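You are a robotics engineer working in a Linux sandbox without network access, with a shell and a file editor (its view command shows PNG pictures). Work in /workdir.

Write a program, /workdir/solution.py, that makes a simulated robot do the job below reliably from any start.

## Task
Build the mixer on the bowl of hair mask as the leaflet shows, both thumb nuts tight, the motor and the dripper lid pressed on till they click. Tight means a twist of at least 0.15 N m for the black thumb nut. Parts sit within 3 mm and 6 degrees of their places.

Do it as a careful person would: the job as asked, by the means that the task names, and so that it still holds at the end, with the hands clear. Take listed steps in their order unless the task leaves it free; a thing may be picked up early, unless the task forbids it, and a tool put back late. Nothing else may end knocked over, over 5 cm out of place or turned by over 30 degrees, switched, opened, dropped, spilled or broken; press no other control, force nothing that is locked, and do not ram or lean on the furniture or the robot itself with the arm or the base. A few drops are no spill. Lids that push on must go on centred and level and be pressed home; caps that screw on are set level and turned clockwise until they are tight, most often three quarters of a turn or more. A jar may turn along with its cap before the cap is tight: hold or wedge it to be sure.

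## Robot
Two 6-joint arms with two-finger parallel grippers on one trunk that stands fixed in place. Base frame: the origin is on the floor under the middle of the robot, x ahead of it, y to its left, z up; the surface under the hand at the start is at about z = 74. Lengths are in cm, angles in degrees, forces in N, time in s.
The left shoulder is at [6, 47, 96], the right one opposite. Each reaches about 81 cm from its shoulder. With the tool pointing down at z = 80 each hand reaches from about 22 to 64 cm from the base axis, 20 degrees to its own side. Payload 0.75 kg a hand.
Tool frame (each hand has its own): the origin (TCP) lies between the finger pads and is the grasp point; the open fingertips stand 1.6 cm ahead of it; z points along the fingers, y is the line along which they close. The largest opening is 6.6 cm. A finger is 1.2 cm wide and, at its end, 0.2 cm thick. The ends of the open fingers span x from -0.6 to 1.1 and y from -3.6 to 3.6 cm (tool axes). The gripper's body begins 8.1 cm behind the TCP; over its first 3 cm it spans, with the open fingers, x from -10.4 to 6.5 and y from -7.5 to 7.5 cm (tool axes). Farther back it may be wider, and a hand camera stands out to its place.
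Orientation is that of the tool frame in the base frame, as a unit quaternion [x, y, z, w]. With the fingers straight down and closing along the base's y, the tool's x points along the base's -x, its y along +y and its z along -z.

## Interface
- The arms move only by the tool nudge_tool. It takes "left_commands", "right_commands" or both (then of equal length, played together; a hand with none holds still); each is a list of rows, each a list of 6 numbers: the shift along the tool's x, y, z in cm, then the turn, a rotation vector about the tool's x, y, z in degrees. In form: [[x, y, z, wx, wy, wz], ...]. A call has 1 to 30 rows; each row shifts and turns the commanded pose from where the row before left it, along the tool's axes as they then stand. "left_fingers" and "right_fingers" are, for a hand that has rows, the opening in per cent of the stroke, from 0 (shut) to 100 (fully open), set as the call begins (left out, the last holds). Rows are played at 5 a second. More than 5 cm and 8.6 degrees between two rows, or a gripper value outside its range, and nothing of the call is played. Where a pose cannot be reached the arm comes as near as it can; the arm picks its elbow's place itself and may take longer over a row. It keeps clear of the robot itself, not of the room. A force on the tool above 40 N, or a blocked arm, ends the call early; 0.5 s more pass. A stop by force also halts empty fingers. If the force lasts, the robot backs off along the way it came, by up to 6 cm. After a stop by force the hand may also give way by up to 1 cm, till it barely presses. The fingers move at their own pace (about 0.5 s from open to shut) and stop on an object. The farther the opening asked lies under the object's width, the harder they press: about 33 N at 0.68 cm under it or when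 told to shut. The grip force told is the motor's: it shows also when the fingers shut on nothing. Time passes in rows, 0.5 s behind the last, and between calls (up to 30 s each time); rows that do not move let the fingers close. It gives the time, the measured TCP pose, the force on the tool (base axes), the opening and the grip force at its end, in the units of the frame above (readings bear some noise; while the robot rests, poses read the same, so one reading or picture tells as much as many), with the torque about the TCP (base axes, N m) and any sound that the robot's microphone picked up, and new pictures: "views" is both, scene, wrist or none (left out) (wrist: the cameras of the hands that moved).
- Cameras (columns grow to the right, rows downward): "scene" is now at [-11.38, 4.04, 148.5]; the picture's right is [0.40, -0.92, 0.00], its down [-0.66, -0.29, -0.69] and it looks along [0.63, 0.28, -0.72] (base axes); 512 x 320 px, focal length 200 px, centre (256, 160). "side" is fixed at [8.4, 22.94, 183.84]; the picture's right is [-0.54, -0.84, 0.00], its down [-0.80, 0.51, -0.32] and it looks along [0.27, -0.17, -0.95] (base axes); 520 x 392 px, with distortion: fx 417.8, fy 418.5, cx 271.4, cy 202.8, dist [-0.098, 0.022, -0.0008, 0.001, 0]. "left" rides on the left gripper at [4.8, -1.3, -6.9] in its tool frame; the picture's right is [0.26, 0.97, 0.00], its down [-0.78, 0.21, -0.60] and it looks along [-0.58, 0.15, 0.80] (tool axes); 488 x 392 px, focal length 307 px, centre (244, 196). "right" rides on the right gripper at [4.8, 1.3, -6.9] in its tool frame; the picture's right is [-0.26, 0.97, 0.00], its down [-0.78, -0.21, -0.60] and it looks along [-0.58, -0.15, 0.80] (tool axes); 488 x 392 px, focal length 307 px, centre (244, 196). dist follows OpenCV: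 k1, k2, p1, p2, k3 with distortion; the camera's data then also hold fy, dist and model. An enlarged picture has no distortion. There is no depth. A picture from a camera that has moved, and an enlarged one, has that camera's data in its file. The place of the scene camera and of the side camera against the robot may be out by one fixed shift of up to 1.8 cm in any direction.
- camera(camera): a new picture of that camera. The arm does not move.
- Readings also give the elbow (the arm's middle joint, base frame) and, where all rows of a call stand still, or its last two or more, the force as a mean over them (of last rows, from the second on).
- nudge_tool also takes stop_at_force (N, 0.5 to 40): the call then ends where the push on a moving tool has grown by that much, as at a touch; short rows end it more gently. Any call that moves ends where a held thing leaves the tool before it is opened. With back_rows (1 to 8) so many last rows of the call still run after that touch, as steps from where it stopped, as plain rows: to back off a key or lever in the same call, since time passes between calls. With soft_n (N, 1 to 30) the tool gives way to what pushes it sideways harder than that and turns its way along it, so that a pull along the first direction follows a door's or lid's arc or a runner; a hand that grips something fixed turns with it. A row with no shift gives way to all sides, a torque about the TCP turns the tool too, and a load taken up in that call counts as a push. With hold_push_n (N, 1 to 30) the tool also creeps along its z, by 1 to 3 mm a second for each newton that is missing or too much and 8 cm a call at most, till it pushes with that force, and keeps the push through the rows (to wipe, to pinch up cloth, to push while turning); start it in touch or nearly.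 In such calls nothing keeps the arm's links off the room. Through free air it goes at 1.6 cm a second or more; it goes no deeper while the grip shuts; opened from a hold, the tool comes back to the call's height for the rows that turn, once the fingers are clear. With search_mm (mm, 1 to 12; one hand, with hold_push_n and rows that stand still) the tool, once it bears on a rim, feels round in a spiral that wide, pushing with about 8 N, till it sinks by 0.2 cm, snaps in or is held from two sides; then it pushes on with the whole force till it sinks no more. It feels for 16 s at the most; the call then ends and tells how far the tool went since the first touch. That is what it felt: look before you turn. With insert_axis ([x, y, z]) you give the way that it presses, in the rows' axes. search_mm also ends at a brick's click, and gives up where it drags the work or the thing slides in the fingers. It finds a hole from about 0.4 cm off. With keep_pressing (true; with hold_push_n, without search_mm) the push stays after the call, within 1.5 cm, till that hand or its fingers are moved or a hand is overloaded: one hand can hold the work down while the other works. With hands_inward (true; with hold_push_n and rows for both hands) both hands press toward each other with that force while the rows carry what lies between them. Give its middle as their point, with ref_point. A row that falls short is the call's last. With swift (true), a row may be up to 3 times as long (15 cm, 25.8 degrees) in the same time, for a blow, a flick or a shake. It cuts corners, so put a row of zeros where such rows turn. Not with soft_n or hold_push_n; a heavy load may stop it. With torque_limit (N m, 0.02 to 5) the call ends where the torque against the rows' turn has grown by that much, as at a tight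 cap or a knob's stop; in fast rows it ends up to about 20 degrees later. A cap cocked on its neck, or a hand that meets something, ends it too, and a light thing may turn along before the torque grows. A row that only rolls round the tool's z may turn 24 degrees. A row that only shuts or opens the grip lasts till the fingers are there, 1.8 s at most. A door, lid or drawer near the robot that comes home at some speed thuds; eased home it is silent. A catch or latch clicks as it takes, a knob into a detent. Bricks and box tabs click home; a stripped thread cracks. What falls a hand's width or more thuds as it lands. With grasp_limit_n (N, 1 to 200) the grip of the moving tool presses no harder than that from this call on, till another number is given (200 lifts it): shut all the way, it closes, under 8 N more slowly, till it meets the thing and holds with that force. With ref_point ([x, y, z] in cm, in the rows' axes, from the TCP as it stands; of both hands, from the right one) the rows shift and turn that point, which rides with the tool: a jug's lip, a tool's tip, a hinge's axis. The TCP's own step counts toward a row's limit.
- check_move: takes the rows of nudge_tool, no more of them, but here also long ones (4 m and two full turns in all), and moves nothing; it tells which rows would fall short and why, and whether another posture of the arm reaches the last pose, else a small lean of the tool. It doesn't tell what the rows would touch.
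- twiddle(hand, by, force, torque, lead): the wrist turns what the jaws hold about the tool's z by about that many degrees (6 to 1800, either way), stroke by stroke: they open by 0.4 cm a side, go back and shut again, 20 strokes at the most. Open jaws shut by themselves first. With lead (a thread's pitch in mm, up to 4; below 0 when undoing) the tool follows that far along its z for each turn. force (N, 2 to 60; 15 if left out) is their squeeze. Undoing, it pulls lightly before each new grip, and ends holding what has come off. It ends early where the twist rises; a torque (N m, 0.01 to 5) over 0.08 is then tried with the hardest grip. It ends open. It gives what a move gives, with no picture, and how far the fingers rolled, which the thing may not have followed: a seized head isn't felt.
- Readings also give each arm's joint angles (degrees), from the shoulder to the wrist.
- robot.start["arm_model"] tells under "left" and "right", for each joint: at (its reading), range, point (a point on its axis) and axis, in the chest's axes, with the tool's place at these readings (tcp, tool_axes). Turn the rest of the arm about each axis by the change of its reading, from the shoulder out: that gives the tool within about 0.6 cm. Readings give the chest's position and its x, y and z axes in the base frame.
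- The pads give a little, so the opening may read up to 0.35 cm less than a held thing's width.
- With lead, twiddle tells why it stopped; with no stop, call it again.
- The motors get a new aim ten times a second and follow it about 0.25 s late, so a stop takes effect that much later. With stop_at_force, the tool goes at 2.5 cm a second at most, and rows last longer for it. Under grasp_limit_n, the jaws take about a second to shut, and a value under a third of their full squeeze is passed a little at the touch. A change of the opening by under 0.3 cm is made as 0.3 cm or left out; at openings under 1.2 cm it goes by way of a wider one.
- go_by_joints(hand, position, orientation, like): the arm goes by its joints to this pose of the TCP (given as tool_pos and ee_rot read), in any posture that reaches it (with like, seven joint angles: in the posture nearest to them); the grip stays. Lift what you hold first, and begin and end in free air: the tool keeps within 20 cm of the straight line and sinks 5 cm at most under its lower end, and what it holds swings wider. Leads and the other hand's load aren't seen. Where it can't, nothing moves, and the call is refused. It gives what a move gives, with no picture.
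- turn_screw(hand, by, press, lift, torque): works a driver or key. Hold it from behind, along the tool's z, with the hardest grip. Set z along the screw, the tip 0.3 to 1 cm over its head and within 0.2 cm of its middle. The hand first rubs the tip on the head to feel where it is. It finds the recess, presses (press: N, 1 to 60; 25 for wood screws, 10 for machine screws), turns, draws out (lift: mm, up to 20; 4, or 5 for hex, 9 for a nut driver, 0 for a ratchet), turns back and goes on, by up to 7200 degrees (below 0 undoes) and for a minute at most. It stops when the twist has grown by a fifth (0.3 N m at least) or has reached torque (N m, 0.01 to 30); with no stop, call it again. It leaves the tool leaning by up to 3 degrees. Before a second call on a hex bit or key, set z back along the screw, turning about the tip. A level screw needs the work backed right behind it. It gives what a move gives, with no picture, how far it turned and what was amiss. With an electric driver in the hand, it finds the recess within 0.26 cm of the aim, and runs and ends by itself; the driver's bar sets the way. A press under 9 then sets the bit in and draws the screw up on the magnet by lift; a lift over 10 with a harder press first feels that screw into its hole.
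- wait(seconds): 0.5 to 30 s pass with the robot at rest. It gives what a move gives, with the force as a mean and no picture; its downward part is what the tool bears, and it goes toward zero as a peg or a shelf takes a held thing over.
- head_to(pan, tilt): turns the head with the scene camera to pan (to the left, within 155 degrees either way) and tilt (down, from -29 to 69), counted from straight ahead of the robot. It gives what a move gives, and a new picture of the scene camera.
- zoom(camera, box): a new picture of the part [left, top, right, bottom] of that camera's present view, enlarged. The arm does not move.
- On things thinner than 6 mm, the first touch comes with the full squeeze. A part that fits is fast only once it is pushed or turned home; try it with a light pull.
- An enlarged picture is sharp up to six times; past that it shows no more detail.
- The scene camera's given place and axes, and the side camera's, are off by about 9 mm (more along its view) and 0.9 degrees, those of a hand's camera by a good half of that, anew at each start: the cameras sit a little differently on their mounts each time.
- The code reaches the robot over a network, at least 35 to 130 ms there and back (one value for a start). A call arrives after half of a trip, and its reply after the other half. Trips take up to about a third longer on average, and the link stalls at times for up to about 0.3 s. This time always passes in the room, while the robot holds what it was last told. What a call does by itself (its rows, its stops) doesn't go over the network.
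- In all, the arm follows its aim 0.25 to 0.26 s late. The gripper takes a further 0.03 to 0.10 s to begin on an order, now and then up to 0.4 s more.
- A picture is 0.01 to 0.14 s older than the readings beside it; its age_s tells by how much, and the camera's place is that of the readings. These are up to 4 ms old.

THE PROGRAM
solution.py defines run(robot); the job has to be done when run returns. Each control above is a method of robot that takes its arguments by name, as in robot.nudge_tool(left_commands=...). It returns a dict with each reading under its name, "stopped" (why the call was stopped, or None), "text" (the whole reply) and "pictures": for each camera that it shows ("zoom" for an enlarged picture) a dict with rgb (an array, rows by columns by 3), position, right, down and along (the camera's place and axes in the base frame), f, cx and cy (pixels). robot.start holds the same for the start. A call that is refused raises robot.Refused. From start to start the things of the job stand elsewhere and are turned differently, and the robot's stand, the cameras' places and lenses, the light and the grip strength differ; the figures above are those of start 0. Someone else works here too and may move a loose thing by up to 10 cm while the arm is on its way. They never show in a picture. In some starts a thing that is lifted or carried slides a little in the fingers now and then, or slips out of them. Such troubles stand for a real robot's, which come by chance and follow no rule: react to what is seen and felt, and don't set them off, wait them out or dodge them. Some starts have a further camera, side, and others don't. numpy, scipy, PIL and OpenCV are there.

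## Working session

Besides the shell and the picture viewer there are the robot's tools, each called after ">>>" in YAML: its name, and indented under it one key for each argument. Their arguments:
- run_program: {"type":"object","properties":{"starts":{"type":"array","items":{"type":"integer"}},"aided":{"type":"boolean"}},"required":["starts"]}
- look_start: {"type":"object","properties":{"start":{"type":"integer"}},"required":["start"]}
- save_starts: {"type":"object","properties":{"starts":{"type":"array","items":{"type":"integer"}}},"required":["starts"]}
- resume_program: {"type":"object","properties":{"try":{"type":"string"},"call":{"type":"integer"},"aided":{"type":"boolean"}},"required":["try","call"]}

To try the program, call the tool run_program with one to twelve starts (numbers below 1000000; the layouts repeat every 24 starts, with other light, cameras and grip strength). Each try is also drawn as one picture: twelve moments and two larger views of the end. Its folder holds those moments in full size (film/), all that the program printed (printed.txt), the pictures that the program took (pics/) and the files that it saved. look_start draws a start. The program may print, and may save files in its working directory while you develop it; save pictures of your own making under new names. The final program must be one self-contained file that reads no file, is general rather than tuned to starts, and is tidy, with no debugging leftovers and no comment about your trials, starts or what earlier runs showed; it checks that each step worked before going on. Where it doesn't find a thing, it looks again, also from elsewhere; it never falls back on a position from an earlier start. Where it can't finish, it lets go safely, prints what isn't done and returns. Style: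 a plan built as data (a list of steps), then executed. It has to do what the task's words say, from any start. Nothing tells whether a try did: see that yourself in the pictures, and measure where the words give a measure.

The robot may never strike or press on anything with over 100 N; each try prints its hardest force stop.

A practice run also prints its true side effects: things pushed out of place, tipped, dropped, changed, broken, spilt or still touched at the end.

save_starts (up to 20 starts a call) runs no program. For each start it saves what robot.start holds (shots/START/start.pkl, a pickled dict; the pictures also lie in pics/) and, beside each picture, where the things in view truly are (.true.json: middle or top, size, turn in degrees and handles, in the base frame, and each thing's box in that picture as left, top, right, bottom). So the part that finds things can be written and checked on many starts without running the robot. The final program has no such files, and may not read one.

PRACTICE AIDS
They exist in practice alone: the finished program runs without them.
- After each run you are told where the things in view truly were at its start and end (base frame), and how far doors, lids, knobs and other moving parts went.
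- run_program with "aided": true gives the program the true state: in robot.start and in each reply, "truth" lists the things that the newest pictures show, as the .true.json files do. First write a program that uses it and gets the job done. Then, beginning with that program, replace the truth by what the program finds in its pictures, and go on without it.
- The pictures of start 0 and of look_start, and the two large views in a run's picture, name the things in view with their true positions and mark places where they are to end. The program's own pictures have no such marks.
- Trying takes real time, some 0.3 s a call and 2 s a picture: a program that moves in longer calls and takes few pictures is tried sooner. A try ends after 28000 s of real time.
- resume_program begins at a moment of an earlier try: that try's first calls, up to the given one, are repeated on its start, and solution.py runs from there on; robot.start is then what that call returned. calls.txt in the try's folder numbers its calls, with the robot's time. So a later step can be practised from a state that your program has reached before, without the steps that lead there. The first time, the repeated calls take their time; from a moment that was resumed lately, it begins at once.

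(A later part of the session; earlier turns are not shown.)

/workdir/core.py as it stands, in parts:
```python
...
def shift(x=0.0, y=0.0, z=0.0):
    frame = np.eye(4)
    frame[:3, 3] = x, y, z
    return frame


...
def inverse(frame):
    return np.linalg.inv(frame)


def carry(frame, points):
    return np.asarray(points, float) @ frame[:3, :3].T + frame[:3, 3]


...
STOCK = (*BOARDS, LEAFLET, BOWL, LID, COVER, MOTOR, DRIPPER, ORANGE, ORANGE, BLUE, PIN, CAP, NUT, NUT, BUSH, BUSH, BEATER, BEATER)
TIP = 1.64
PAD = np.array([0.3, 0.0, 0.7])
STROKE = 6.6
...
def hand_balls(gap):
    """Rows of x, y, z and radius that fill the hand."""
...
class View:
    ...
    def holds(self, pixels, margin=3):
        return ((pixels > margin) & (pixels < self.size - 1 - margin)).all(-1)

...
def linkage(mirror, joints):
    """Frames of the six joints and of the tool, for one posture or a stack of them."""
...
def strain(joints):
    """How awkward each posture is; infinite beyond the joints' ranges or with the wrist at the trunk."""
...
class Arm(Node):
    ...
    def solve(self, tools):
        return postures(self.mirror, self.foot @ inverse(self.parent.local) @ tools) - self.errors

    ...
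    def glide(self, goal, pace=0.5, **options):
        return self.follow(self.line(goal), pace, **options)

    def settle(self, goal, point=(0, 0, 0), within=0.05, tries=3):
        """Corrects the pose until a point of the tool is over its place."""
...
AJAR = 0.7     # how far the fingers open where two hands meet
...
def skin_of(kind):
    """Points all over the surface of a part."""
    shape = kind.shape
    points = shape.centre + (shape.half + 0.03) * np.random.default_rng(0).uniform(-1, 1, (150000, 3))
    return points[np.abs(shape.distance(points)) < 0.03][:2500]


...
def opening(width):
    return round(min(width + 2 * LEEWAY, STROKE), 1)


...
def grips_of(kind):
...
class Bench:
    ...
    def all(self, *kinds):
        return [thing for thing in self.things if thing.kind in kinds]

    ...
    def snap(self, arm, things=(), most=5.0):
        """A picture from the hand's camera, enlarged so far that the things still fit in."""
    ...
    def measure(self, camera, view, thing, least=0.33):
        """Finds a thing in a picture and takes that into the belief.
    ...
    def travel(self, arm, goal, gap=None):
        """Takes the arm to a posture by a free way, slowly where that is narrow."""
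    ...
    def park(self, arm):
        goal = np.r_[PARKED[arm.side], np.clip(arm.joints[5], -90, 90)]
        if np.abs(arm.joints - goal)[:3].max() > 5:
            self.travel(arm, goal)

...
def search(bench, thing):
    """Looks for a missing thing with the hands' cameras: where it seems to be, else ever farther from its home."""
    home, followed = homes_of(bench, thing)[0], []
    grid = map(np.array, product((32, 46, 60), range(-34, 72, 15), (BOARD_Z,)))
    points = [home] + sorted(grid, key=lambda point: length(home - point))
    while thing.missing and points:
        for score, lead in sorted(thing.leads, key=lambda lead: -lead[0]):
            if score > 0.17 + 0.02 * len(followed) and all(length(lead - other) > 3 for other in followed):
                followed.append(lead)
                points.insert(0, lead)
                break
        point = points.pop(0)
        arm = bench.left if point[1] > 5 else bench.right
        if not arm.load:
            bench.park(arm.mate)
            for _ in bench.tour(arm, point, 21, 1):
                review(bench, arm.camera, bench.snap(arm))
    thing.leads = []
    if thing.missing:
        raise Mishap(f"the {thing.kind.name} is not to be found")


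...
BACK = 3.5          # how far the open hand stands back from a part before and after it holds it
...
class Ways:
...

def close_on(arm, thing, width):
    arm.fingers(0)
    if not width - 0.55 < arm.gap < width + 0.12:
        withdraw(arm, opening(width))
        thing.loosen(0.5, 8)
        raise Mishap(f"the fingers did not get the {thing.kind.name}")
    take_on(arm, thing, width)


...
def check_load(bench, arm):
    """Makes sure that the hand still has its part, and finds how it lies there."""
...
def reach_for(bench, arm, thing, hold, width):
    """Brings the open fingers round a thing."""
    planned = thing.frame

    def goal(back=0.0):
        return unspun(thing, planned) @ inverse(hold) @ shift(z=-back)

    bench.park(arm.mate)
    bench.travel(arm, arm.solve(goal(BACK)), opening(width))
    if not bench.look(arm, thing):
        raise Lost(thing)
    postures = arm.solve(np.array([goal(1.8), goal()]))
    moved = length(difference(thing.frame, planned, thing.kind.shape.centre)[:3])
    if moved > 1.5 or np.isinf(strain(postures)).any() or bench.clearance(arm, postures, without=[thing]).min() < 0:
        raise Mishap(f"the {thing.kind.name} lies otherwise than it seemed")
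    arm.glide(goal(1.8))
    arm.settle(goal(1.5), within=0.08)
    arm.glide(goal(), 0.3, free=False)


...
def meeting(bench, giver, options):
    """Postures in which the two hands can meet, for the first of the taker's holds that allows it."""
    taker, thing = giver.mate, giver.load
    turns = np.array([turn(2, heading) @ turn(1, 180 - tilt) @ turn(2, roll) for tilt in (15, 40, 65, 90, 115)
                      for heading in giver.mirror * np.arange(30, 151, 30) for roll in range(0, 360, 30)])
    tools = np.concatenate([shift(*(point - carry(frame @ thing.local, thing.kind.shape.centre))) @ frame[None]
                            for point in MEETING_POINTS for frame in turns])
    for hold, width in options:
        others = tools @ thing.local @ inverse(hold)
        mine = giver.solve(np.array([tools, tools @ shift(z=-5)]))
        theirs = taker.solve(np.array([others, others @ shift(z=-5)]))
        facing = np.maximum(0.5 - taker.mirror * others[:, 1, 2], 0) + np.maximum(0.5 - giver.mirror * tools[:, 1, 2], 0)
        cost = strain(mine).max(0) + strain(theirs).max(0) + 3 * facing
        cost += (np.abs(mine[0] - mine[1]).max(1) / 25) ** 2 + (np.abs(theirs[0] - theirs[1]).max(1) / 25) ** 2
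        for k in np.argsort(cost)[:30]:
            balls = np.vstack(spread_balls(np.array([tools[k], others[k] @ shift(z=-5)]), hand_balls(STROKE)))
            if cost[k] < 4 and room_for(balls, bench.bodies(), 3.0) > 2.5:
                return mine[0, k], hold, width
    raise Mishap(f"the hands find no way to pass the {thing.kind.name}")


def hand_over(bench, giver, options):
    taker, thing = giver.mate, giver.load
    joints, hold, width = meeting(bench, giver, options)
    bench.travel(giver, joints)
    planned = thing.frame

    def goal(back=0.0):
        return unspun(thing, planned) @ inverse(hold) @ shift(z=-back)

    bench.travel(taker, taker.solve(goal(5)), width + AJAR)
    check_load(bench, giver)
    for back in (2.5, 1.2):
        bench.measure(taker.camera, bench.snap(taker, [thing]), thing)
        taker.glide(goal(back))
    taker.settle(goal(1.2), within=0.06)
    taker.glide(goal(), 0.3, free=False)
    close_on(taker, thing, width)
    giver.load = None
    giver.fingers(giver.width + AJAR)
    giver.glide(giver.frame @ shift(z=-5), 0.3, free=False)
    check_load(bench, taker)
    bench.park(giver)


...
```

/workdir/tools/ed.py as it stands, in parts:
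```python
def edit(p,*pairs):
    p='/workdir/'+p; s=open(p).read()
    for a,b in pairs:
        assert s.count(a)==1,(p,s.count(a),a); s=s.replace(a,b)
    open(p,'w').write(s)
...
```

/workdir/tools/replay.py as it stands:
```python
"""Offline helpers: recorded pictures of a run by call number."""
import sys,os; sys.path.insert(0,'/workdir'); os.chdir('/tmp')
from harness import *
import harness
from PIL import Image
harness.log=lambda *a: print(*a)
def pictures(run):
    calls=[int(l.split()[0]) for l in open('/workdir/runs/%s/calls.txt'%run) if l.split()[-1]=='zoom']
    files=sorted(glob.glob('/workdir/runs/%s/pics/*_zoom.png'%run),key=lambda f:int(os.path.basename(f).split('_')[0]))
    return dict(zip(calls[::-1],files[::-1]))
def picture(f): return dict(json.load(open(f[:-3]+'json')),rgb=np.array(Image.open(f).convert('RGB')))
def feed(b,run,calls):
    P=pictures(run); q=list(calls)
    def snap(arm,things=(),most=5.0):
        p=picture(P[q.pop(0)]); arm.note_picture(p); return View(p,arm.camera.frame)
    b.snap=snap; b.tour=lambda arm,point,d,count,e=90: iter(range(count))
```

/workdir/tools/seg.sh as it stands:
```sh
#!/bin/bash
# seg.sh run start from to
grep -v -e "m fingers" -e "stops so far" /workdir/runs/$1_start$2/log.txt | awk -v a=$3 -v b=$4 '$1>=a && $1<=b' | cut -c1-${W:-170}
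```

```bash
cd /workdir && cat src/g_grips.py; grep -n "AJAR" src/*.py | grep -v j_hands; sed -n 1,125p src/i_ways.py
```

```text
# ---------------------------------------------------------------- ways to hold a part

SPINS = turn(2, np.arange(0, 360, 15))
LEEWAY = 0.5   # between each open finger and the part
AJAR = 0.7     # how far the fingers open where two hands meet


def spread_balls(frames, balls):
    """The balls as each of the frames carries them."""
    middles = balls[:, :3] @ np.swapaxes(frames[..., :3, :3], -1, -2) + frames[..., None, :3, 3]
    return np.concatenate([middles, np.broadcast_to(balls[:, 3:], middles.shape[:-1] + (1,))], -1)


def lowest(balls):
    return (balls[..., 2] - balls[..., 3]).min(-1)


@cache
def filling_of(kind):
    """Balls that fill a part, for keeping it clear of things while it is carried."""
    shape, size = kind.shape, max(kind.shape.radius / 6, 0.5)
    grid = np.array(list(product(*[fill(c - h, c + h, 0.7 * size) for c, h in zip(shape.centre, shape.half)])))
    inside = grid[shape.distance(grid) < 0.5 * size]
    return np.c_[inside, np.full(len(inside), 0.7 * size)]


@cache
def skin_of(kind):
    """Points all over the surface of a part."""
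    shape = kind.shape
    points = shape.centre + (shape.half + 0.03) * np.random.default_rng(0).uniform(-1, 1, (150000, 3))
    return points[np.abs(shape.distance(points)) < 0.03][:2500]


def room_for(balls, bodies, limit=1.0):
    """For each set of balls, its least distance from the bodies, up to a limit."""
    flat = balls.reshape(-1, 4)
    gap = np.full(len(flat), limit)
    if len(flat):
        low, high = flat[:, :3].min(0) - 6, flat[:, :3].max(0) + 6
        for shape, frame in bodies:
            centre = carry(frame, shape.centre)
            if (centre + shape.radius > low).all() and (centre - shape.radius < high).all():
                local = carry(inverse(frame), flat[:, :3])
                near = (np.abs(local - shape.centre) - shape.half).max(1) < flat[:, 3] + limit
                if near.any():
                    gap[near] = np.minimum(gap[near], shape.distance(local[near]) - flat[near, 3])
    return gap.reshape(balls.shape[:-1]).min(-1)


def opening(width):
    return round(min(width + 2 * LEEWAY, STROKE), 1)


def between_pads(points, margin=0.0):
    """Which points, in the tool's frame, lie between the pads and so far within their edges."""
    x, back = points[..., 0], TIP - points[..., 2]
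    return (back > 0.05 + margin) & (back < 1.8 - margin) & (x > margin - 0.12 - 0.36 * back) & (x < 0.8 - margin + 0.2 * back)


def bite(holds, handle, low, high):
    """How long a piece of a band lies between the pads."""
    axis = np.array([(*handle, height, 0) for height in np.linspace(low, high, 60)])
    return (high - low) * between_pads(spread_balls(holds, axis)).mean(-1)


@dataclass
class Grips:
    """All ways to hold a kind of part: holds[k, s] is the part's frame in the tool's, for grip k at spin s."""

    holds: np.ndarray
    width: np.ndarray
    cost: np.ndarray


def holds_on(kind, band, pitch, spin):
    """A few good holds on one band of a part at one pitch, each with the length that it grasps."""
    radius, low, high = band
    long = high - low > 2.5
    heights = np.linspace(low + 0.8, high - 0.8, 3) if long else np.linspace(low + 0.2, high - 0.2, 5)
    across = 0.0 if kind is NUT and pitch == 0 else 0.3
    holds = np.array([shift(across, 0, depth) @ turn(1, 180 + pitch) @ spin @ shift(-kind.handle[0], -kind.handle[1], -height)
                      for height in heights for depth in ((0.7,) if long or kind.keyed else (0.7, 0.9, 1.1, 1.3))])
    grasped, body = bite(holds, kind.handle, low, high), [(kind.shape, shift())]
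    shut = spread_balls(inverse(holds), hand_balls(round(2 * radius + 0.4, 1)))
    wide = spread_balls(inverse(holds)[:, None] @ [shift(), shift(z=-1.5)], hand_balls(opening(2 * radius)))
    good = (grasped > 0.42) & (room_for(shut, body) > 0.15) & (room_for(wide, body).min(1) > 0.15)
    holds, grasped = holds[good], grasped[good]
    if long or not good.any():
        return zip(holds, grasped)
    tips = (inverse(holds) @ (0.35, 0, TIP, 1))[:, 2]
    shallow, enough = tips * np.cos(np.radians(pitch)), 0.83 if kind.slender else 0.6
    best = [merit.argmax() for merit in (grasped + 0.01 * shallow, np.minimum(grasped, enough) + 0.1 * shallow, tips, -tips)]
    best = list(set(best[:1 if kind.keyed else 4 if 45 < abs(pitch) < 135 else 2] + [shallow.argmax()] * (not kind.keyed)))
    return zip(holds[best], grasped[best])


@cache
def grips_of(kind):
    found = []
    pitches, spins = (range(-60, 61, 15), SPINS) if kind.keyed else (range(-165, 181, 15), SPINS[:1])
    for band, pitch, spin in product(kind.bands, pitches, spins):
        for hold, grasped in holds_on(kind, band, pitch, spin):
            lever = carry(hold, kind.shape.centre) - PAD
            cost = grasped ** (-5 if kind.slender else -1) + kind.bands.index(band)
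            cost += kind.heft * length(lever) + 0.15 * abs(lever[0]) * kind.keyed
            found.append(([hold] if kind.keyed else hold @ SPINS, 2 * band[0], cost))
    return Grips(*map(np.array, zip(*found)))


def room_to_pass(grips, hold, width, stride):
    """For each grip and every so many of its spins, how well a second hand clears the one that has the part."""
    tools = hold @ inverse(grips.holds[:, ::stride])
    room = np.where(tools[..., 2, 2] < 0.05, 0.8, 0)
    for other, (mine, theirs) in product(np.unique(grips.width), ((0, 0), (0, AJAR), (AJAR, 0))):
        free = (room > 0.1) & (grips.width == other)[:, None]
        balls = spread_balls(tools[free], hand_balls(round(other + theirs, 1)))
        room[free] = np.minimum(room[free], room_for(balls, [(hand_shape(round(width + mine, 1)), shift())], 0.8))
    return room


def pinch_cost(room, least=0.1):
    return np.where(room > least, 0.3 / np.maximum(room, least), np.inf)


@cache
def passes_of(kind):
    """The cost of passing a part from each grip to each other grip."""
    grips = grips_of(kind)
    if kind.keyed:
        return np.full((len(grips.width),) * 2, np.inf)
    return np.array([pinch_cost(room_to_pass(grips, holds[0], width, 6).max(1), 0.2)
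                     for holds, width in zip(grips.holds, grips.width)])


src/g_grips.py:5:AJAR = 0.7     # how far the fingers open where two hands meet
src/g_grips.py:115:    for other, (mine, theirs) in product(np.unique(grips.width), ((0, 0), (0, AJAR), (AJAR, 0))):
# ---------------------------------------------------------------- ways to bring a part to its seat

BACK = 3.5          # how far the open hand stands back from a part before and after it holds it
LIFT = 3.0
PASS_COST = 4.5
STAGE_COST = 6.0


def reach_costs(bench, arm, thing, holds, widths, frame, rise, care=0.2, room_cost=pinch_cost):
    """What it costs to take or leave a part at a frame with each of the holds; infinite where it can't be done.

    An arm that is nearly straight moves in jerks; care tells how much that matters."""
    tools = frame @ inverse(holds)
    postures = arm.solve(np.array([tools, shift(z=rise) @ tools, tools @ shift(z=-BACK)]))
    cost = np.where(np.abs(postures - postures[0]).max((0, -1)) < 40, strain(postures).max(0), np.inf)
    cost += care * (np.maximum(44 - postures[..., 2].min(0), 0) / 2.5) ** 2
    for failed in thing.failed_grips:
        cost += 3 * np.maximum(1 - np.linalg.norm((tools - failed) * (1, 1, 1, 0.2), axis=(-1, -2)), 0)
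    bodies, within = bench.bodies(thing), np.isfinite(cost)
    cost[within] += pinch_cost(room_for(arm.limb_balls(postures[0][within])[:, 7:], bodies, 1.5), 0.5) - 0.2
    for width in np.unique(widths):
        open_hand, shut_hand = hand_balls(opening(width)), hand_balls(round(width, 1))
        places = np.argwhere(np.isfinite(cost) & (widths == width)[:, None])
        for first in range(0, len(places), 150):
            some = tuple(places[first:first + 150].T)
            there, room = tools[some], np.ones(len(some[0]))
            for moved, hand in ((there, open_hand), (there, shut_hand), (there @ shift(z=-BACK / 2), open_hand),
                                (there @ shift(z=-BACK), open_hand), (shift(z=rise / 2) @ there, shut_hand)):
                free = room > 0.1
                room[free] = np.minimum(room[free], room_for(spread_balls(moved[free], hand), bodies))
            cost[some] += room_cost(room)
    return cost


def easiest(bench, thing, grips, onward=0.0):
    """The arm, the hold and the width with which a hand gets to a thing most easily."""
    costs = np.array([reach_costs(bench, arm, thing, grips.holds, grips.width, thing.frame, 1.0) for arm in bench.arms])
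    costs += grips.cost[:, None] + onward
    if np.isinf(costs.min()):
        raise Mishap(f"no way to get at the {thing.kind.name}")
    side, grip, spin = cheapest(costs)
    return bench.arms[side], grips.holds[grip, spin], grips.width[grip]


def centred_grips(kind, holds):
    """Those of the holds in which the pads, once centred on the whole part or on its wall, meet faces that would not slip out."""
    found = []
    for hold, window in product(holds, (0.7, STROKE)):
        points = carry(hold, skin_of(kind))
        points = points[np.abs(points[:, 1]) < window]
        inner, outer = (points[between_pads(points, margin), 1] for margin in (0.2, -0.2))
        if len(inner) > 15 and np.ptp(outer) - np.ptp(inner) < 0.15 and np.ptp(outer) < min(window * 1.5, STROKE - 1):
            hold, width = shift(0, -(outer.max() + outer.min()) / 2) @ hold, np.ceil(5 * np.ptp(outer)) / 5
            open_hand = spread_balls(inverse(hold) @ [shift(), shift(z=-1.5)], hand_balls(opening(width)))
            room = room_for(open_hand, [(kind.shape, shift())]).min()
            if room > 0.1:
                found.append(([hold], width, 15 * (np.ptp(outer) - np.ptp(inner)) + 100 / len(inner) + pinch_cost(room)))
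    if not found:
        raise Mishap(f"the {kind.name} is out of reach")
    return Grips(*map(np.array, zip(*found)))


def rough_grip(bench, thing):
    """The arm, the hold and the width of some grip on a thing that lies awkwardly, by drawing lots and improving on the best."""
    shape, random = thing.kind.shape, np.random.default_rng(len(thing.failed_grips))
    heading, tilt, roll = random.uniform((0, -70, -30), (360, 70, 30), (150000, 3)).T
    tools = turn(2, heading) @ turn(1, 180 + tilt) @ turn(2, roll)
    spots = shape.centre + shape.half * random.uniform(-0.9, 0.9, (len(tools), 3))
    tools[:, :3, 3] = carry(thing.frame, spots) - tools[:, :3, :3] @ PAD
    holds = inverse(tools[np.isfinite(np.min([strain(arm.solve(tools)) for arm in bench.arms], 0))][:8000]) @ thing.frame
    for spread in (1.0, 1.0, 0.7, 0.5, 0.3):
        grips = centred_grips(thing.kind, holds)
        costs = [reach_costs(bench, arm, thing, grips.holds, grips.width, thing.frame, 1.0, 0.2,
                             lambda room: 10 * np.maximum(0.6 - room, 0)) for arm in bench.arms]
        best = grips.holds[np.argsort(np.min(costs, (0, 2)) + grips.cost)[:20], 0]
        holds = np.vstack([best, [nudged(hold, spread * random.normal(0, (0.3, 0.3, 0.3, 4, 4, 4)), PAD)
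                                  for hold in best for _ in range(80)]])
    return easiest(bench, thing, centred_grips(thing.kind, holds))


def free_spots(bench, thing, kind, count=4):
    """Level places within both arms' reach and away from the bench's edge, where a kind of part can stand for a while."""
    shape, spots = kind.shape, []
    known = np.vstack([carry(frame, body.hull)[:, :2] for body, frame in (t.body for t in bench.boards + [bench.bowl])])
    planes = ConvexHull(known).equations
    foot = np.c_[shape.hull[:, :2] * (1 + 0.6 / shape.half[0]), np.zeros(len(shape.hull))][::1 + len(shape.hull) // 60]
    others = [t.screen for t in bench.things if t is not thing]
    for x, y, yaw in product(np.arange(24, 58, 1.5), np.arange(-20, 21, 1.5), range(0, 360, 45) if kind.keyed else (0,)):
        far, inward = max(length(arm.foot[:2, 3] - (x, y)) for arm in bench.arms), -(planes @ (x, y, 1)).max()
        frame = shift(x, y) @ turn(2, yaw) @ shift(*-shape.centre[:2])
        if far < 68 and inward > 0.5 * shape.half[0]:
            on = bench.over_board(carry(frame, foot)) > 0
            if on.all() or not on.any():
                frame[2, 3] = BOARD_Z if on.any() else TABLE_Z
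                balls = spread_balls(frame, filling_of(kind))
                room = room_for(np.c_[balls[:, :2], np.maximum(balls[:, 2], BOARD_Z + 1.8), balls[:, 3]], others, 4.0)
                if room > 1.0:
                    spots.append((far - 1.5 * room - (0.7 if thing.kind.stands else 2.0) * min(inward, 6), frame))
    chosen = []
    for _, frame in sorted(spots, key=lambda spot: spot[0]):
        if all(length(difference(frame, other) * (1, 1, 1, 0, 0, 0.04)) > 4 for other in chosen):
            chosen.append(frame)
    return chosen[:count]


def slide_way(bench, arm, thing, tool):
    """The level shift by which the tool, with what it holds, best slides a part to where good grips reach it."""
    grips, balls, options = grips_of(thing.kind), spread_balls(thing.frame, filling_of(thing.kind)), []
    balls[:, 2] = np.maximum(balls[:, 2], lowest(balls) + 0.75)
    level, others = bench.over_board(thing.centre[None])[0] > 0, [t.body for t in bench.things if t not in (thing, arm.load)]
    for way in np.vstack([ring(far, 36) for far in (3, 6, 9, 12, 15)]):
        shifts = np.array([shift(*share * way) for share in np.linspace(0.1, 1, 10)])
        postures = arm.solve(shifts @ tool)
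        stays_level = ((bench.over_board((shifts @ np.r_[thing.centre, 1])[:, :3]) > 0) == level).all()
        if np.isfinite(strain(postures)).all() and stays_level and room_for(spread_balls(shifts, balls), others).min() > 0:
            if bench.clearance(arm, postures, without=[thing]).min() > 0.1:
                options.append((length((shifts[-1] @ thing.frame - arm.foot)[:2, 3]), shifts[-1]))
    ways = [way for _, way in sorted(options, key=lambda option: option[0])[:12]]
    costs = [min(reach_costs(bench, hand, thing, grips.holds, grips.width, way @ thing.frame, LIFT).min() for hand in bench.arms)
             for way in ways]
    if not ways:
        raise Mishap(f"there is no room to slide the {thing.kind.name} nearer")
    return ways[np.argmin(costs)]
```

```bash
cd /workdir && cat > /tmp/t11.py <<'E'
import sys; sys.path.insert(0,'/workdir/tools')
from replay import *
for run,a,e in (('054_start98',780,793),('054_start109',733,745),('054_start97',738,762)):
    print(run)
    for l in open('/workdir/runs/%s/servo.jsonl'%run):
        d=json.loads(l)
        if a<=d['n']<=e and d['side']=='left':
            q,g=np.array(d['q']),np.array(d['path'][-1]); T,G=linkage(1,q)[-1],linkage(1,g)[-1]
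            T0=linkage(1,np.array(d['q0']))[-1]
            print(d['n'],'move',(inverse(G)@T0)[:3,3],'miss',(inverse(G)@T)[:3,3],'dq',q-g,'step',g-np.array(d['q0']),d['stop'])
E
python3 /tmp/t11.py; python3 - <<'E'
import sys; sys.path.insert(0,'/workdir/tools')
from replay import *
ims=[]
for run,ks in (('054_start98',(785,786,788)),('054_start109',(737,738,740)),('054_start97',(741,742,744))):
    P=pictures(run); ims.append(np.hstack([cv2.resize(cv2.imread(P[k]),(400,320)) for k in ks]))
cv2.imwrite('/tmp/a.png',np.vstack(ims))
E
```

```text
054_start98Traceback (most recent call last):
  File "/tmp/t11.py", line 5, in <module>
    for l in open('/workdir/runs/%s/servo.jsonl'%run):
             ~~~~^^^^^^^^^^^^^^^^^^^^^^^^^^^^^^^^^^^^
FileNotFoundError: [Errno 2] No such file or directory: '/workdir/runs/054_start98/servo.jsonl'
```

View /tmp/a.png

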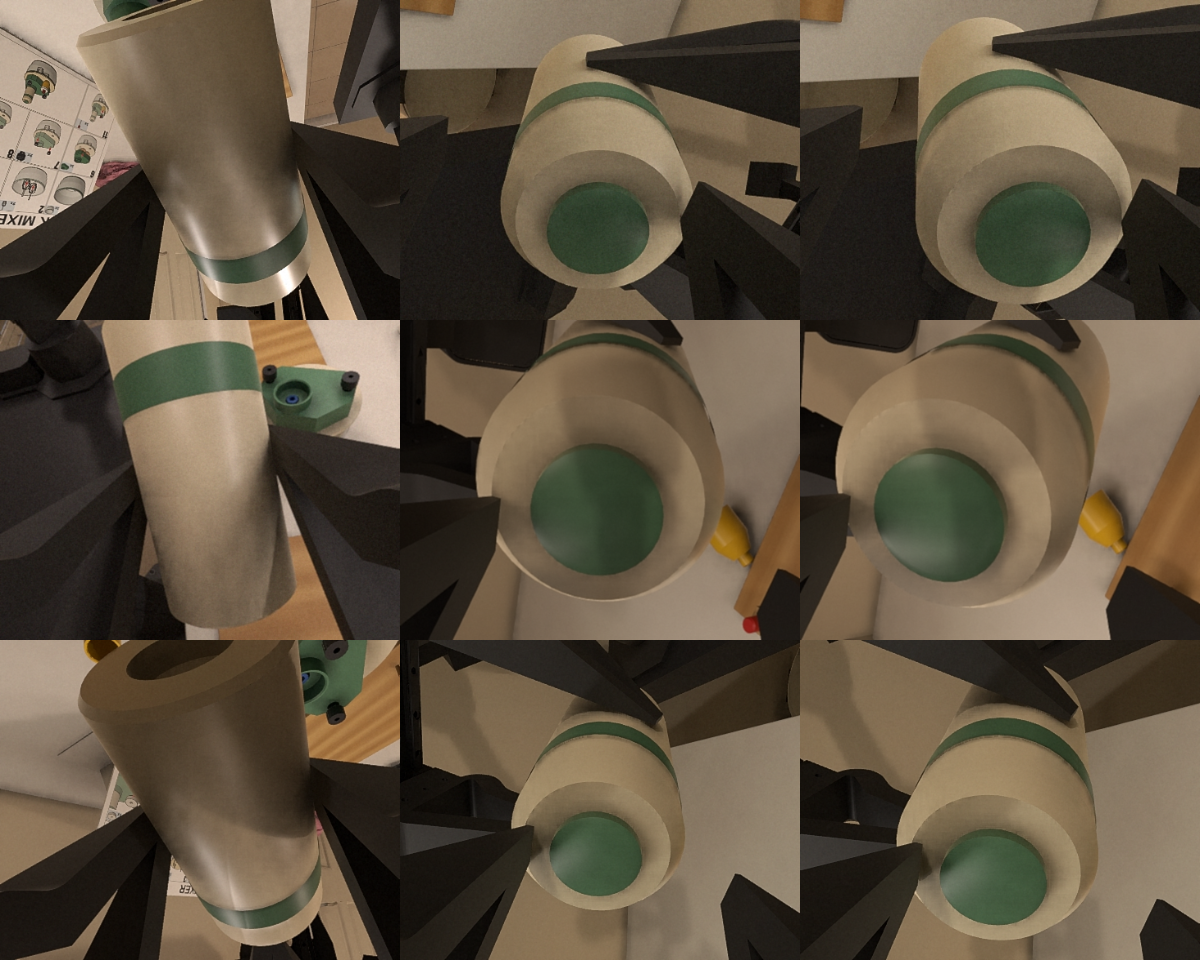

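```bash
cd /workdir && python3 - <<'E'
import sys; sys.path.insert(0,'tools')
from ed import *
edit('src/j_hands.py',
('''def close_on(arm, thing, width):''','''def stand_off(kind, hold):
    """How far back from a hold the fingertips are just clear of the part."""
    points = carry(hold, skin_of(kind))
    return TIP + 0.6 - points[(np.abs(points - PAD)[:, :2] < (1.2, STROKE / 2)).all(1), 2].min(initial=TIP)


def close_on(arm, thing, width):'''),
('''    bench.park(arm.mate)
    bench.travel(arm, arm.solve(goal(BACK)), opening(width))
''','''    clear = stand_off(thing.kind, hold)
    deep = clear > BACK and np.isfinite(strain(arm.solve(goal(clear + 0.5))))
    bench.park(arm.mate)
    bench.travel(arm, arm.solve(goal(clear + 0.5 if deep else BACK)), opening(width))
'''),
('''    arm.glide(goal(1.8))
''','''    if deep:
        arm.settle(goal(clear), within=0.12)
    arm.glide(goal(1.8))
'''),
('''        others = tools @ thing.local @ inverse(hold)
        mine = giver.solve(np.array([tools, tools @ shift(z=-5)]))
        theirs = taker.solve(np.array([others, others @ shift(z=-5)]))
''','''        others, far = tools @ thing.local @ inverse(hold), max(stand_off(thing.kind, hold) + 1.5, 5)
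        mine = giver.solve(np.array([tools, tools @ shift(z=-5)]))
        theirs = taker.solve(np.array([others, others @ shift(z=-far)]))
'''),
("cost += (np.abs(mine[0] - mine[1]).max(1) / 25) ** 2 + (np.abs(theirs[0] - theirs[1]).max(1) / 25) ** 2",
 "cost += (np.abs(mine[0] - mine[1]).max(1) / 25) ** 2 + (np.abs(theirs[0] - theirs[1]).max(1) / (5 * far)) ** 2"),
("others[k] @ shift(z=-5)]), hand_balls(STROKE)))","others[k] @ shift(z=-far)]), hand_balls(STROKE)))"),
("                return mine[0, k], hold, width\n","                return mine[0, k], hold, width, far\n"),
("joints, hold, width = meeting(bench, giver, options)","joints, hold, width, far = meeting(bench, giver, options)"),
('''    bench.travel(taker, taker.solve(goal(5)), width + AJAR)
    check_load(bench, giver)
    for back in (2.5, 1.2):
        bench.measure(taker.camera, bench.snap(taker, [thing]), thing)
        taker.glide(goal(back))
    taker.settle(goal(1.2), within=0.06)
''','''    bench.travel(taker, taker.solve(goal(far)), width + AJAR)
    check_load(bench, giver)
    for back, within in ((max(stand_off(thing.kind, hold), 2.5), 0.1), (1.2, 0.06)):
        bench.measure(taker.camera, bench.snap(taker, [thing]), thing)
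        taker.glide(goal(back))
        taker.settle(goal(back), within=within)
'''))
E
python3 tools/build.py && python3 tools/lint.py; python3 - <<'E'
from core import *
for k in dict.fromkeys(STOCK):
    if k.bands:
        g=grips_of(k); r={}
        for h in g.holds[:,0]:
            p=round(float(np.degrees(np.arctan2(-h[0,2],-h[2,2])))); r.setdefault(p,[]).append(stand_off(k,h))
        print(k.name,{p:'%.1f-%.1f'%(min(v),max(v)) for p,v in r.items() if p in(0,30,60,90,180,-180)})
E
grep -n "meeting" harness.py; sed -n 150,175p harness.py; cat dev_wrapper.py
```

```text
unused run
local unused survey step
local unused find_pins step
local unused draw_bowl_near step
undefined set()
lines 2879 {120: 73, 130: 0, 140: 0, 145: 0, 150: 0}
lid {0: '2.8-2.8', 30: '2.2-2.3', 60: '2.0-7.4'}
cover {0: '1.8-1.8', 30: '2.3-2.5', 60: '3.8-3.9'}
motor {0: '3.4-6.9', 30: '3.6-7.9', 60: '3.9-4.8', 90: '3.8-3.8', 180: '2.6-9.5'}
dripper {0: '2.4-4.0', 30: '3.1-4.6', 60: '3.6-4.4', 90: '2.2-3.5', 180: '1.3-7.0'}
orange gear {0: '1.2-2.3', 30: '1.6-2.5', 60: '3.1-3.8', 90: '3.5-3.9', 180: '1.2-1.4'}
blue gear {0: '1.2-3.3', 30: '1.5-3.4', 60: '1.7-3.3', 90: '1.8-3.3', 180: '1.2-1.4'}
drip pin {0: '1.3-6.8', 30: '1.6-5.1', 60: '1.7-2.9', 90: '1.8-2.3', 180: '3.6-7.7'}
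dripper lid {0: '1.2-1.7', 30: '1.9-2.4', 60: '2.8-3.7', 90: '3.6-3.6', 180: '1.7-2.2'}
thumb nut {0: '1.2-2.0', 30: '1.7-2.3', 60: '2.0-3.0', 90: '2.0-2.6', 180: '1.2-2.8'}
bush {0: '1.2-1.6', 30: '1.7-2.1', 60: '2.0-2.8', 90: '2.7-2.7', 180: '1.7-2.1'}
beater {0: '2.5-4.8', 30: '2.4-4.1', 60: '2.2-2.6', 90: '1.9-1.9'}
        sp=turn(2,np.arange(0,360,360 if ways.thing.kind.keyed else 5)); h=(ways.thing.local@sp)[None]
        j=arm.solve(ways.base.frame@ways.step.seats[0]@inverse(h[0])); k=strain(j).argmin()
        log('  NOFIT cost %.1f'%ways.seat_costs(arm,h,np.array([arm.width])).min(),'slant %.1f'%np.degrees(np.arccos(-h[0,0,2,2])),'q',j[k].round(),'strain %.1f'%strain(j[k]),h[0,0,:3,3])
wrap_(Ways,'next_move',_nm)
wrap_(core,'put_away',before=lambda b,arm: log('PUT AWAY',arm.side))
import sys; sys.path.insert(0,'/workdir')
from harness import *
def run(robot): core.run(Spy(robot))
```

```bash
cd /workdir && W=175 tools/seg.sh 054 98 655 676 | grep -v -e "m [lr] board" -e "spot" -e "m [lr] beater" -e "m [lr] bowl" | head -30; echo; W=150 tools/seg.sh 054 113 600 830 | grep -e STEP -e MISHAP -e roll -e FOLLOW -e "   ! " -e moved -e "FAIL l cover" -e SEAT | cut -c1-150 | head -50
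```

```text
 655     nuts on lid [49, -177]
 655    tighten at 159 T 0.32 F 8 ('l lid', [42.5, 13.2, 84.7], -106.0, 0)
 656    tighten at 162 T 0.33 F 10 ('l lid', [42.5, 13.2, 84.7], -106.0, 0)
 657     nuts on lid [46, -178]
 657    tighten at 165 T 0.35 F 12 ('l lid', [42.5, 13.2, 84.7], -106.0, 0)
 660   fingers left 3.4 -> 3.35 0.0
 662   m l lid score 0.25 seen 63 step [-0.14 -0.21  0.05  0.1   0.25  0.78] chi 4 true [-0.59  0.01  0.11] tilt 0.5/0
 662   m FAIL l lid score 0.25 seen 78 step [-0.06 -0.28  0.17  0.56  0.41 -0.31] chi 4 true [-0.43  0.23  0.09] tilt 0.7/0
 662   m FAIL l lid score 0.25 seen 61 step [-0.1  -0.25 -0.14  1.24  1.51  0.6 ] chi 6 true [-0.43  0.23  0.09] tilt 0.7/0
 662   m FAIL l lid score 0.23 seen 74 step [-0.08 -0.29  0.08  1.47  0.38 -0.24] chi 1 true [-0.43  0.23  0.09] tilt 0.7/0
 662   m FAIL l cover score 0.09 seen 215 step [-0.01 -0.03  0.07 -0.19 -0.1  -0.07] chi 3 true [-0.45  0.29  0.01] tilt 0.5/0
 662   m FAIL l blue gear score 0.45 seen 88 step [-0.28 -0.58 -0.39  0.45 -1.5  -1.61] chi 63 true [-0.27  0.52  0.15] tilt 0.4/0
 662   m FAIL l thumb nut score 0.04 seen 144 step [-0.01 -0.13 -0.15  0.2   0.22  0.14] chi 3 true [ 0.2  -0.09  0.09] tilt 0.7/0
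 663   m l thumb nut score 0.50 seen 209 step [ 0.73 -0.21  0.03  0.2  -0.05 -2.28] chi 52 true [-0.81  0.01 -0.51] tilt 0.6/0
 663   m l thumb nut score 0.50 seen 209 step [ 0.74 -0.21  0.04  0.16 -0.22 -2.18] chi 4 true [-0.59 -0.01  0.03] tilt 0.7/0
 663 SEAT thumb nut [ 0.05 -0.02  0.25]
 663 CHECKPOINT thumb nut 2 tight call 663 real 3581 cpu 330 robot 1297.2
 663 STEP thumb nut 1 still tight
 664  travel left [ 48.  37.  60.  -0.  79. 156.] short -0.1
 667   m l lid score 0.36 seen 147 step [-0.51  0.05 -0.07  0.6   0.28 -5.48] chi 12 true [-0.63 -0.09  0.06] tilt 0.6/0
 667   m l lid score 0.36 seen 149 step [-0.51  0.05 -0.08  0.69  0.25 -5.53] chi 7 true [-0.63 -0.11  0.07] tilt 0.7/0
 667   m l lid score 0.36 seen 149 step [-0.52  0.05 -0.08  0.73  0.24 -5.55] chi 1 true [-0.63 -0.09  0.05] tilt 0.7/0
 667   m FAIL l lid score 0.35 seen 149 step [-0.52  0.05 -0.08  0.73  0.25 -5.57] chi 0 true [-0.12 -0.13  0.11] tilt 0.5/0
 667   m l cover score 0.49 seen 205 step [-0.02  0.07 -0.04 -0.59 -0.6   0.2 ] chi 12 true [-0.55 -0.02 -0.04] tilt 0.5/0
 668   m l thumb nut score 0.49 seen 215 step [ 0.04  0.04  0.01  0.34 -0.13  0.11] chi 2 true [-0.55 -0.04  0.01] tilt 0.8/0
 672 MISHAP thumb nut 1 still tight: the left hand is held up
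 673 STEP thumb nut 1 still tight
 673  travel left [ 49.  36.  63.  -0.  78. 156.] short -0.2
 675   m l lid score 0.39 seen 140 step [-0.03 -0.03  0.01  0.24  0.19 -0.36] chi 2 true [-0.65 -0.05  0.04] tilt 0.6/0
 675   m l lid score 0.39 seen 138 step [-0.02 -0.04  0.01  0.28  0.21 -0.36] chi 1 true [-0.65 -0.06  0.05] tilt 0.7/0

 627 SEAT thumb nut [0.   0.06 0.39]
 627 STEP thumb nut 2
 684   roll 312 at 155 T -0.05 F 8 ('l lid', [39.8, 20.3, 84.7], -140.0, 0) ('b nut', [44.3, 23.6, 88.1], -116.0, 0) ('b nut', [35.9, 16.5, 87.6], 41.
 690 SEAT thumb nut [0.04 0.58 0.56]
 690 STEP thumb nut 2 tight
 693   m FAIL l cover score 0.40 seen 151 step [-0.14 -0.06 -0.13 -0.23  0.3  -2.5 ] chi 38 true [0.36 0.65 0.03] tilt 0.9/0
 700   roll 312 at 156 T 0.04 F 13 ('l lid', [40.0, 20.4, 84.7], -138.0, 0) ('b nut', [44.4, 23.7, 88.0], -68.0, 0) ('b nut', [36.2, 16.4, 87.6], 42.0
 709   roll 312 at 155 T -0.06 F 15 ('l lid', [40.0, 20.3, 84.7], -138.0, 0) ('b nut', [44.4, 23.7, 88.0], -21.0, 0) ('b nut', [36.2, 16.4, 87.6], 43.
 718   roll 312 at 156 T -0.07 F 12 ('l lid', [40.0, 20.4, 84.7], -138.0, 0) ('b nut', [44.3, 23.8, 87.9], 27.0, 0) ('b nut', [36.1, 16.4, 87.6], 43.0
 728   roll 312 at 156 T -0.06 F 11 ('l lid', [39.9, 20.4, 84.7], -138.0, 0) ('b nut', [44.3, 23.8, 87.8], 74.0, 0) ('b nut', [36.1, 16.5, 87.6], 43.0
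 737   roll 312 at 156 T -0.06 F 14 ('l lid', [39.9, 20.5, 84.7], -138.0, 0) ('b nut', [44.3, 23.8, 87.7], 124.0, 0) ('b nut', [36.1, 16.5, 87.6], 43.
 747    ! nudge_tool stopped in row 15 (left hand): the torque grew by the amount asked; the commanded pose is now the measured one []
 747   roll 312 at 152 T -0.10 F 1 ('l lid', [40.0, 20.4, 84.7], -137.0, 0) ('b nut', [44.2, 23.9, 87.6], -170.0, 0) ('b nut', [36.2, 16.3, 87.6], 44.
 766   moved mixer bowl [39.9, 20.2, 78.4] -129.0 -> [40.0, 21.8, 78.4] -144.0
 766    ! nudge_tool stopped in row 11 (left hand): the held thing left the tool; the commanded pose is now the measured one []
 766   roll 295 at -65 T -0.01 F 2 ('l lid', [40.2, 21.8, 84.7], -154.0, 0) ('b nut', [45.3, 23.9, 87.6], 162.0, 0) ('b nut', [35.5, 19.0, 87.6], 27.0
 770   m FAIL l cover score 0.56 seen 85 step [ -0.19   1.11   0.16   0.46  -0.23 -13.32] chi 111 true [ 0.35 -0.72  0.04] tilt 0.5/0
 776   m FAIL l cover score 0.68 seen 75 step [ -0.83   0.78   0.01  -0.45   0.12 -10.87] chi 62 true [ 1.02 -0.26  0.04] tilt 0.5/0
 776 SEAT thumb nut [0.04 0.19 0.32]
 776 MISHAP thumb nut 2 tight: the thumb nut does not get tight
 776 STEP thumb nut 2 tight
 778   m FAIL l cover score 0.03 seen 159 step [-0.08 -0.03 -0.05 -0.11  0.22 -0.86] chi 2 true [ 1.02 -0.26  0.04] tilt 0.5/0
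 785    ! nudge_tool stopped in row 3 (left hand): the torque grew by the amount asked; the commanded pose is now the measured one []
 785   roll 311 at -147 T -0.10 F -1 ('l lid', [40.2, 21.7, 84.7], -151.0, 0) ('b nut', [45.2, 24.0, 87.6], 160.0, 0) ('b nut', [35.6, 18.7, 87.6], 30
 819 SEAT thumb nut [0.01 0.1  0.3 ]
 819 STEP thumb nut 1 still tight
```

```bash
cd /workdir && cp dev_wrapper.py solution.py && rm -rf src_055 && cp -r src src_055 && df -h /workdir | tail -1
```

```text
/dev/vda        252G  9.0G   73G  12% /
```

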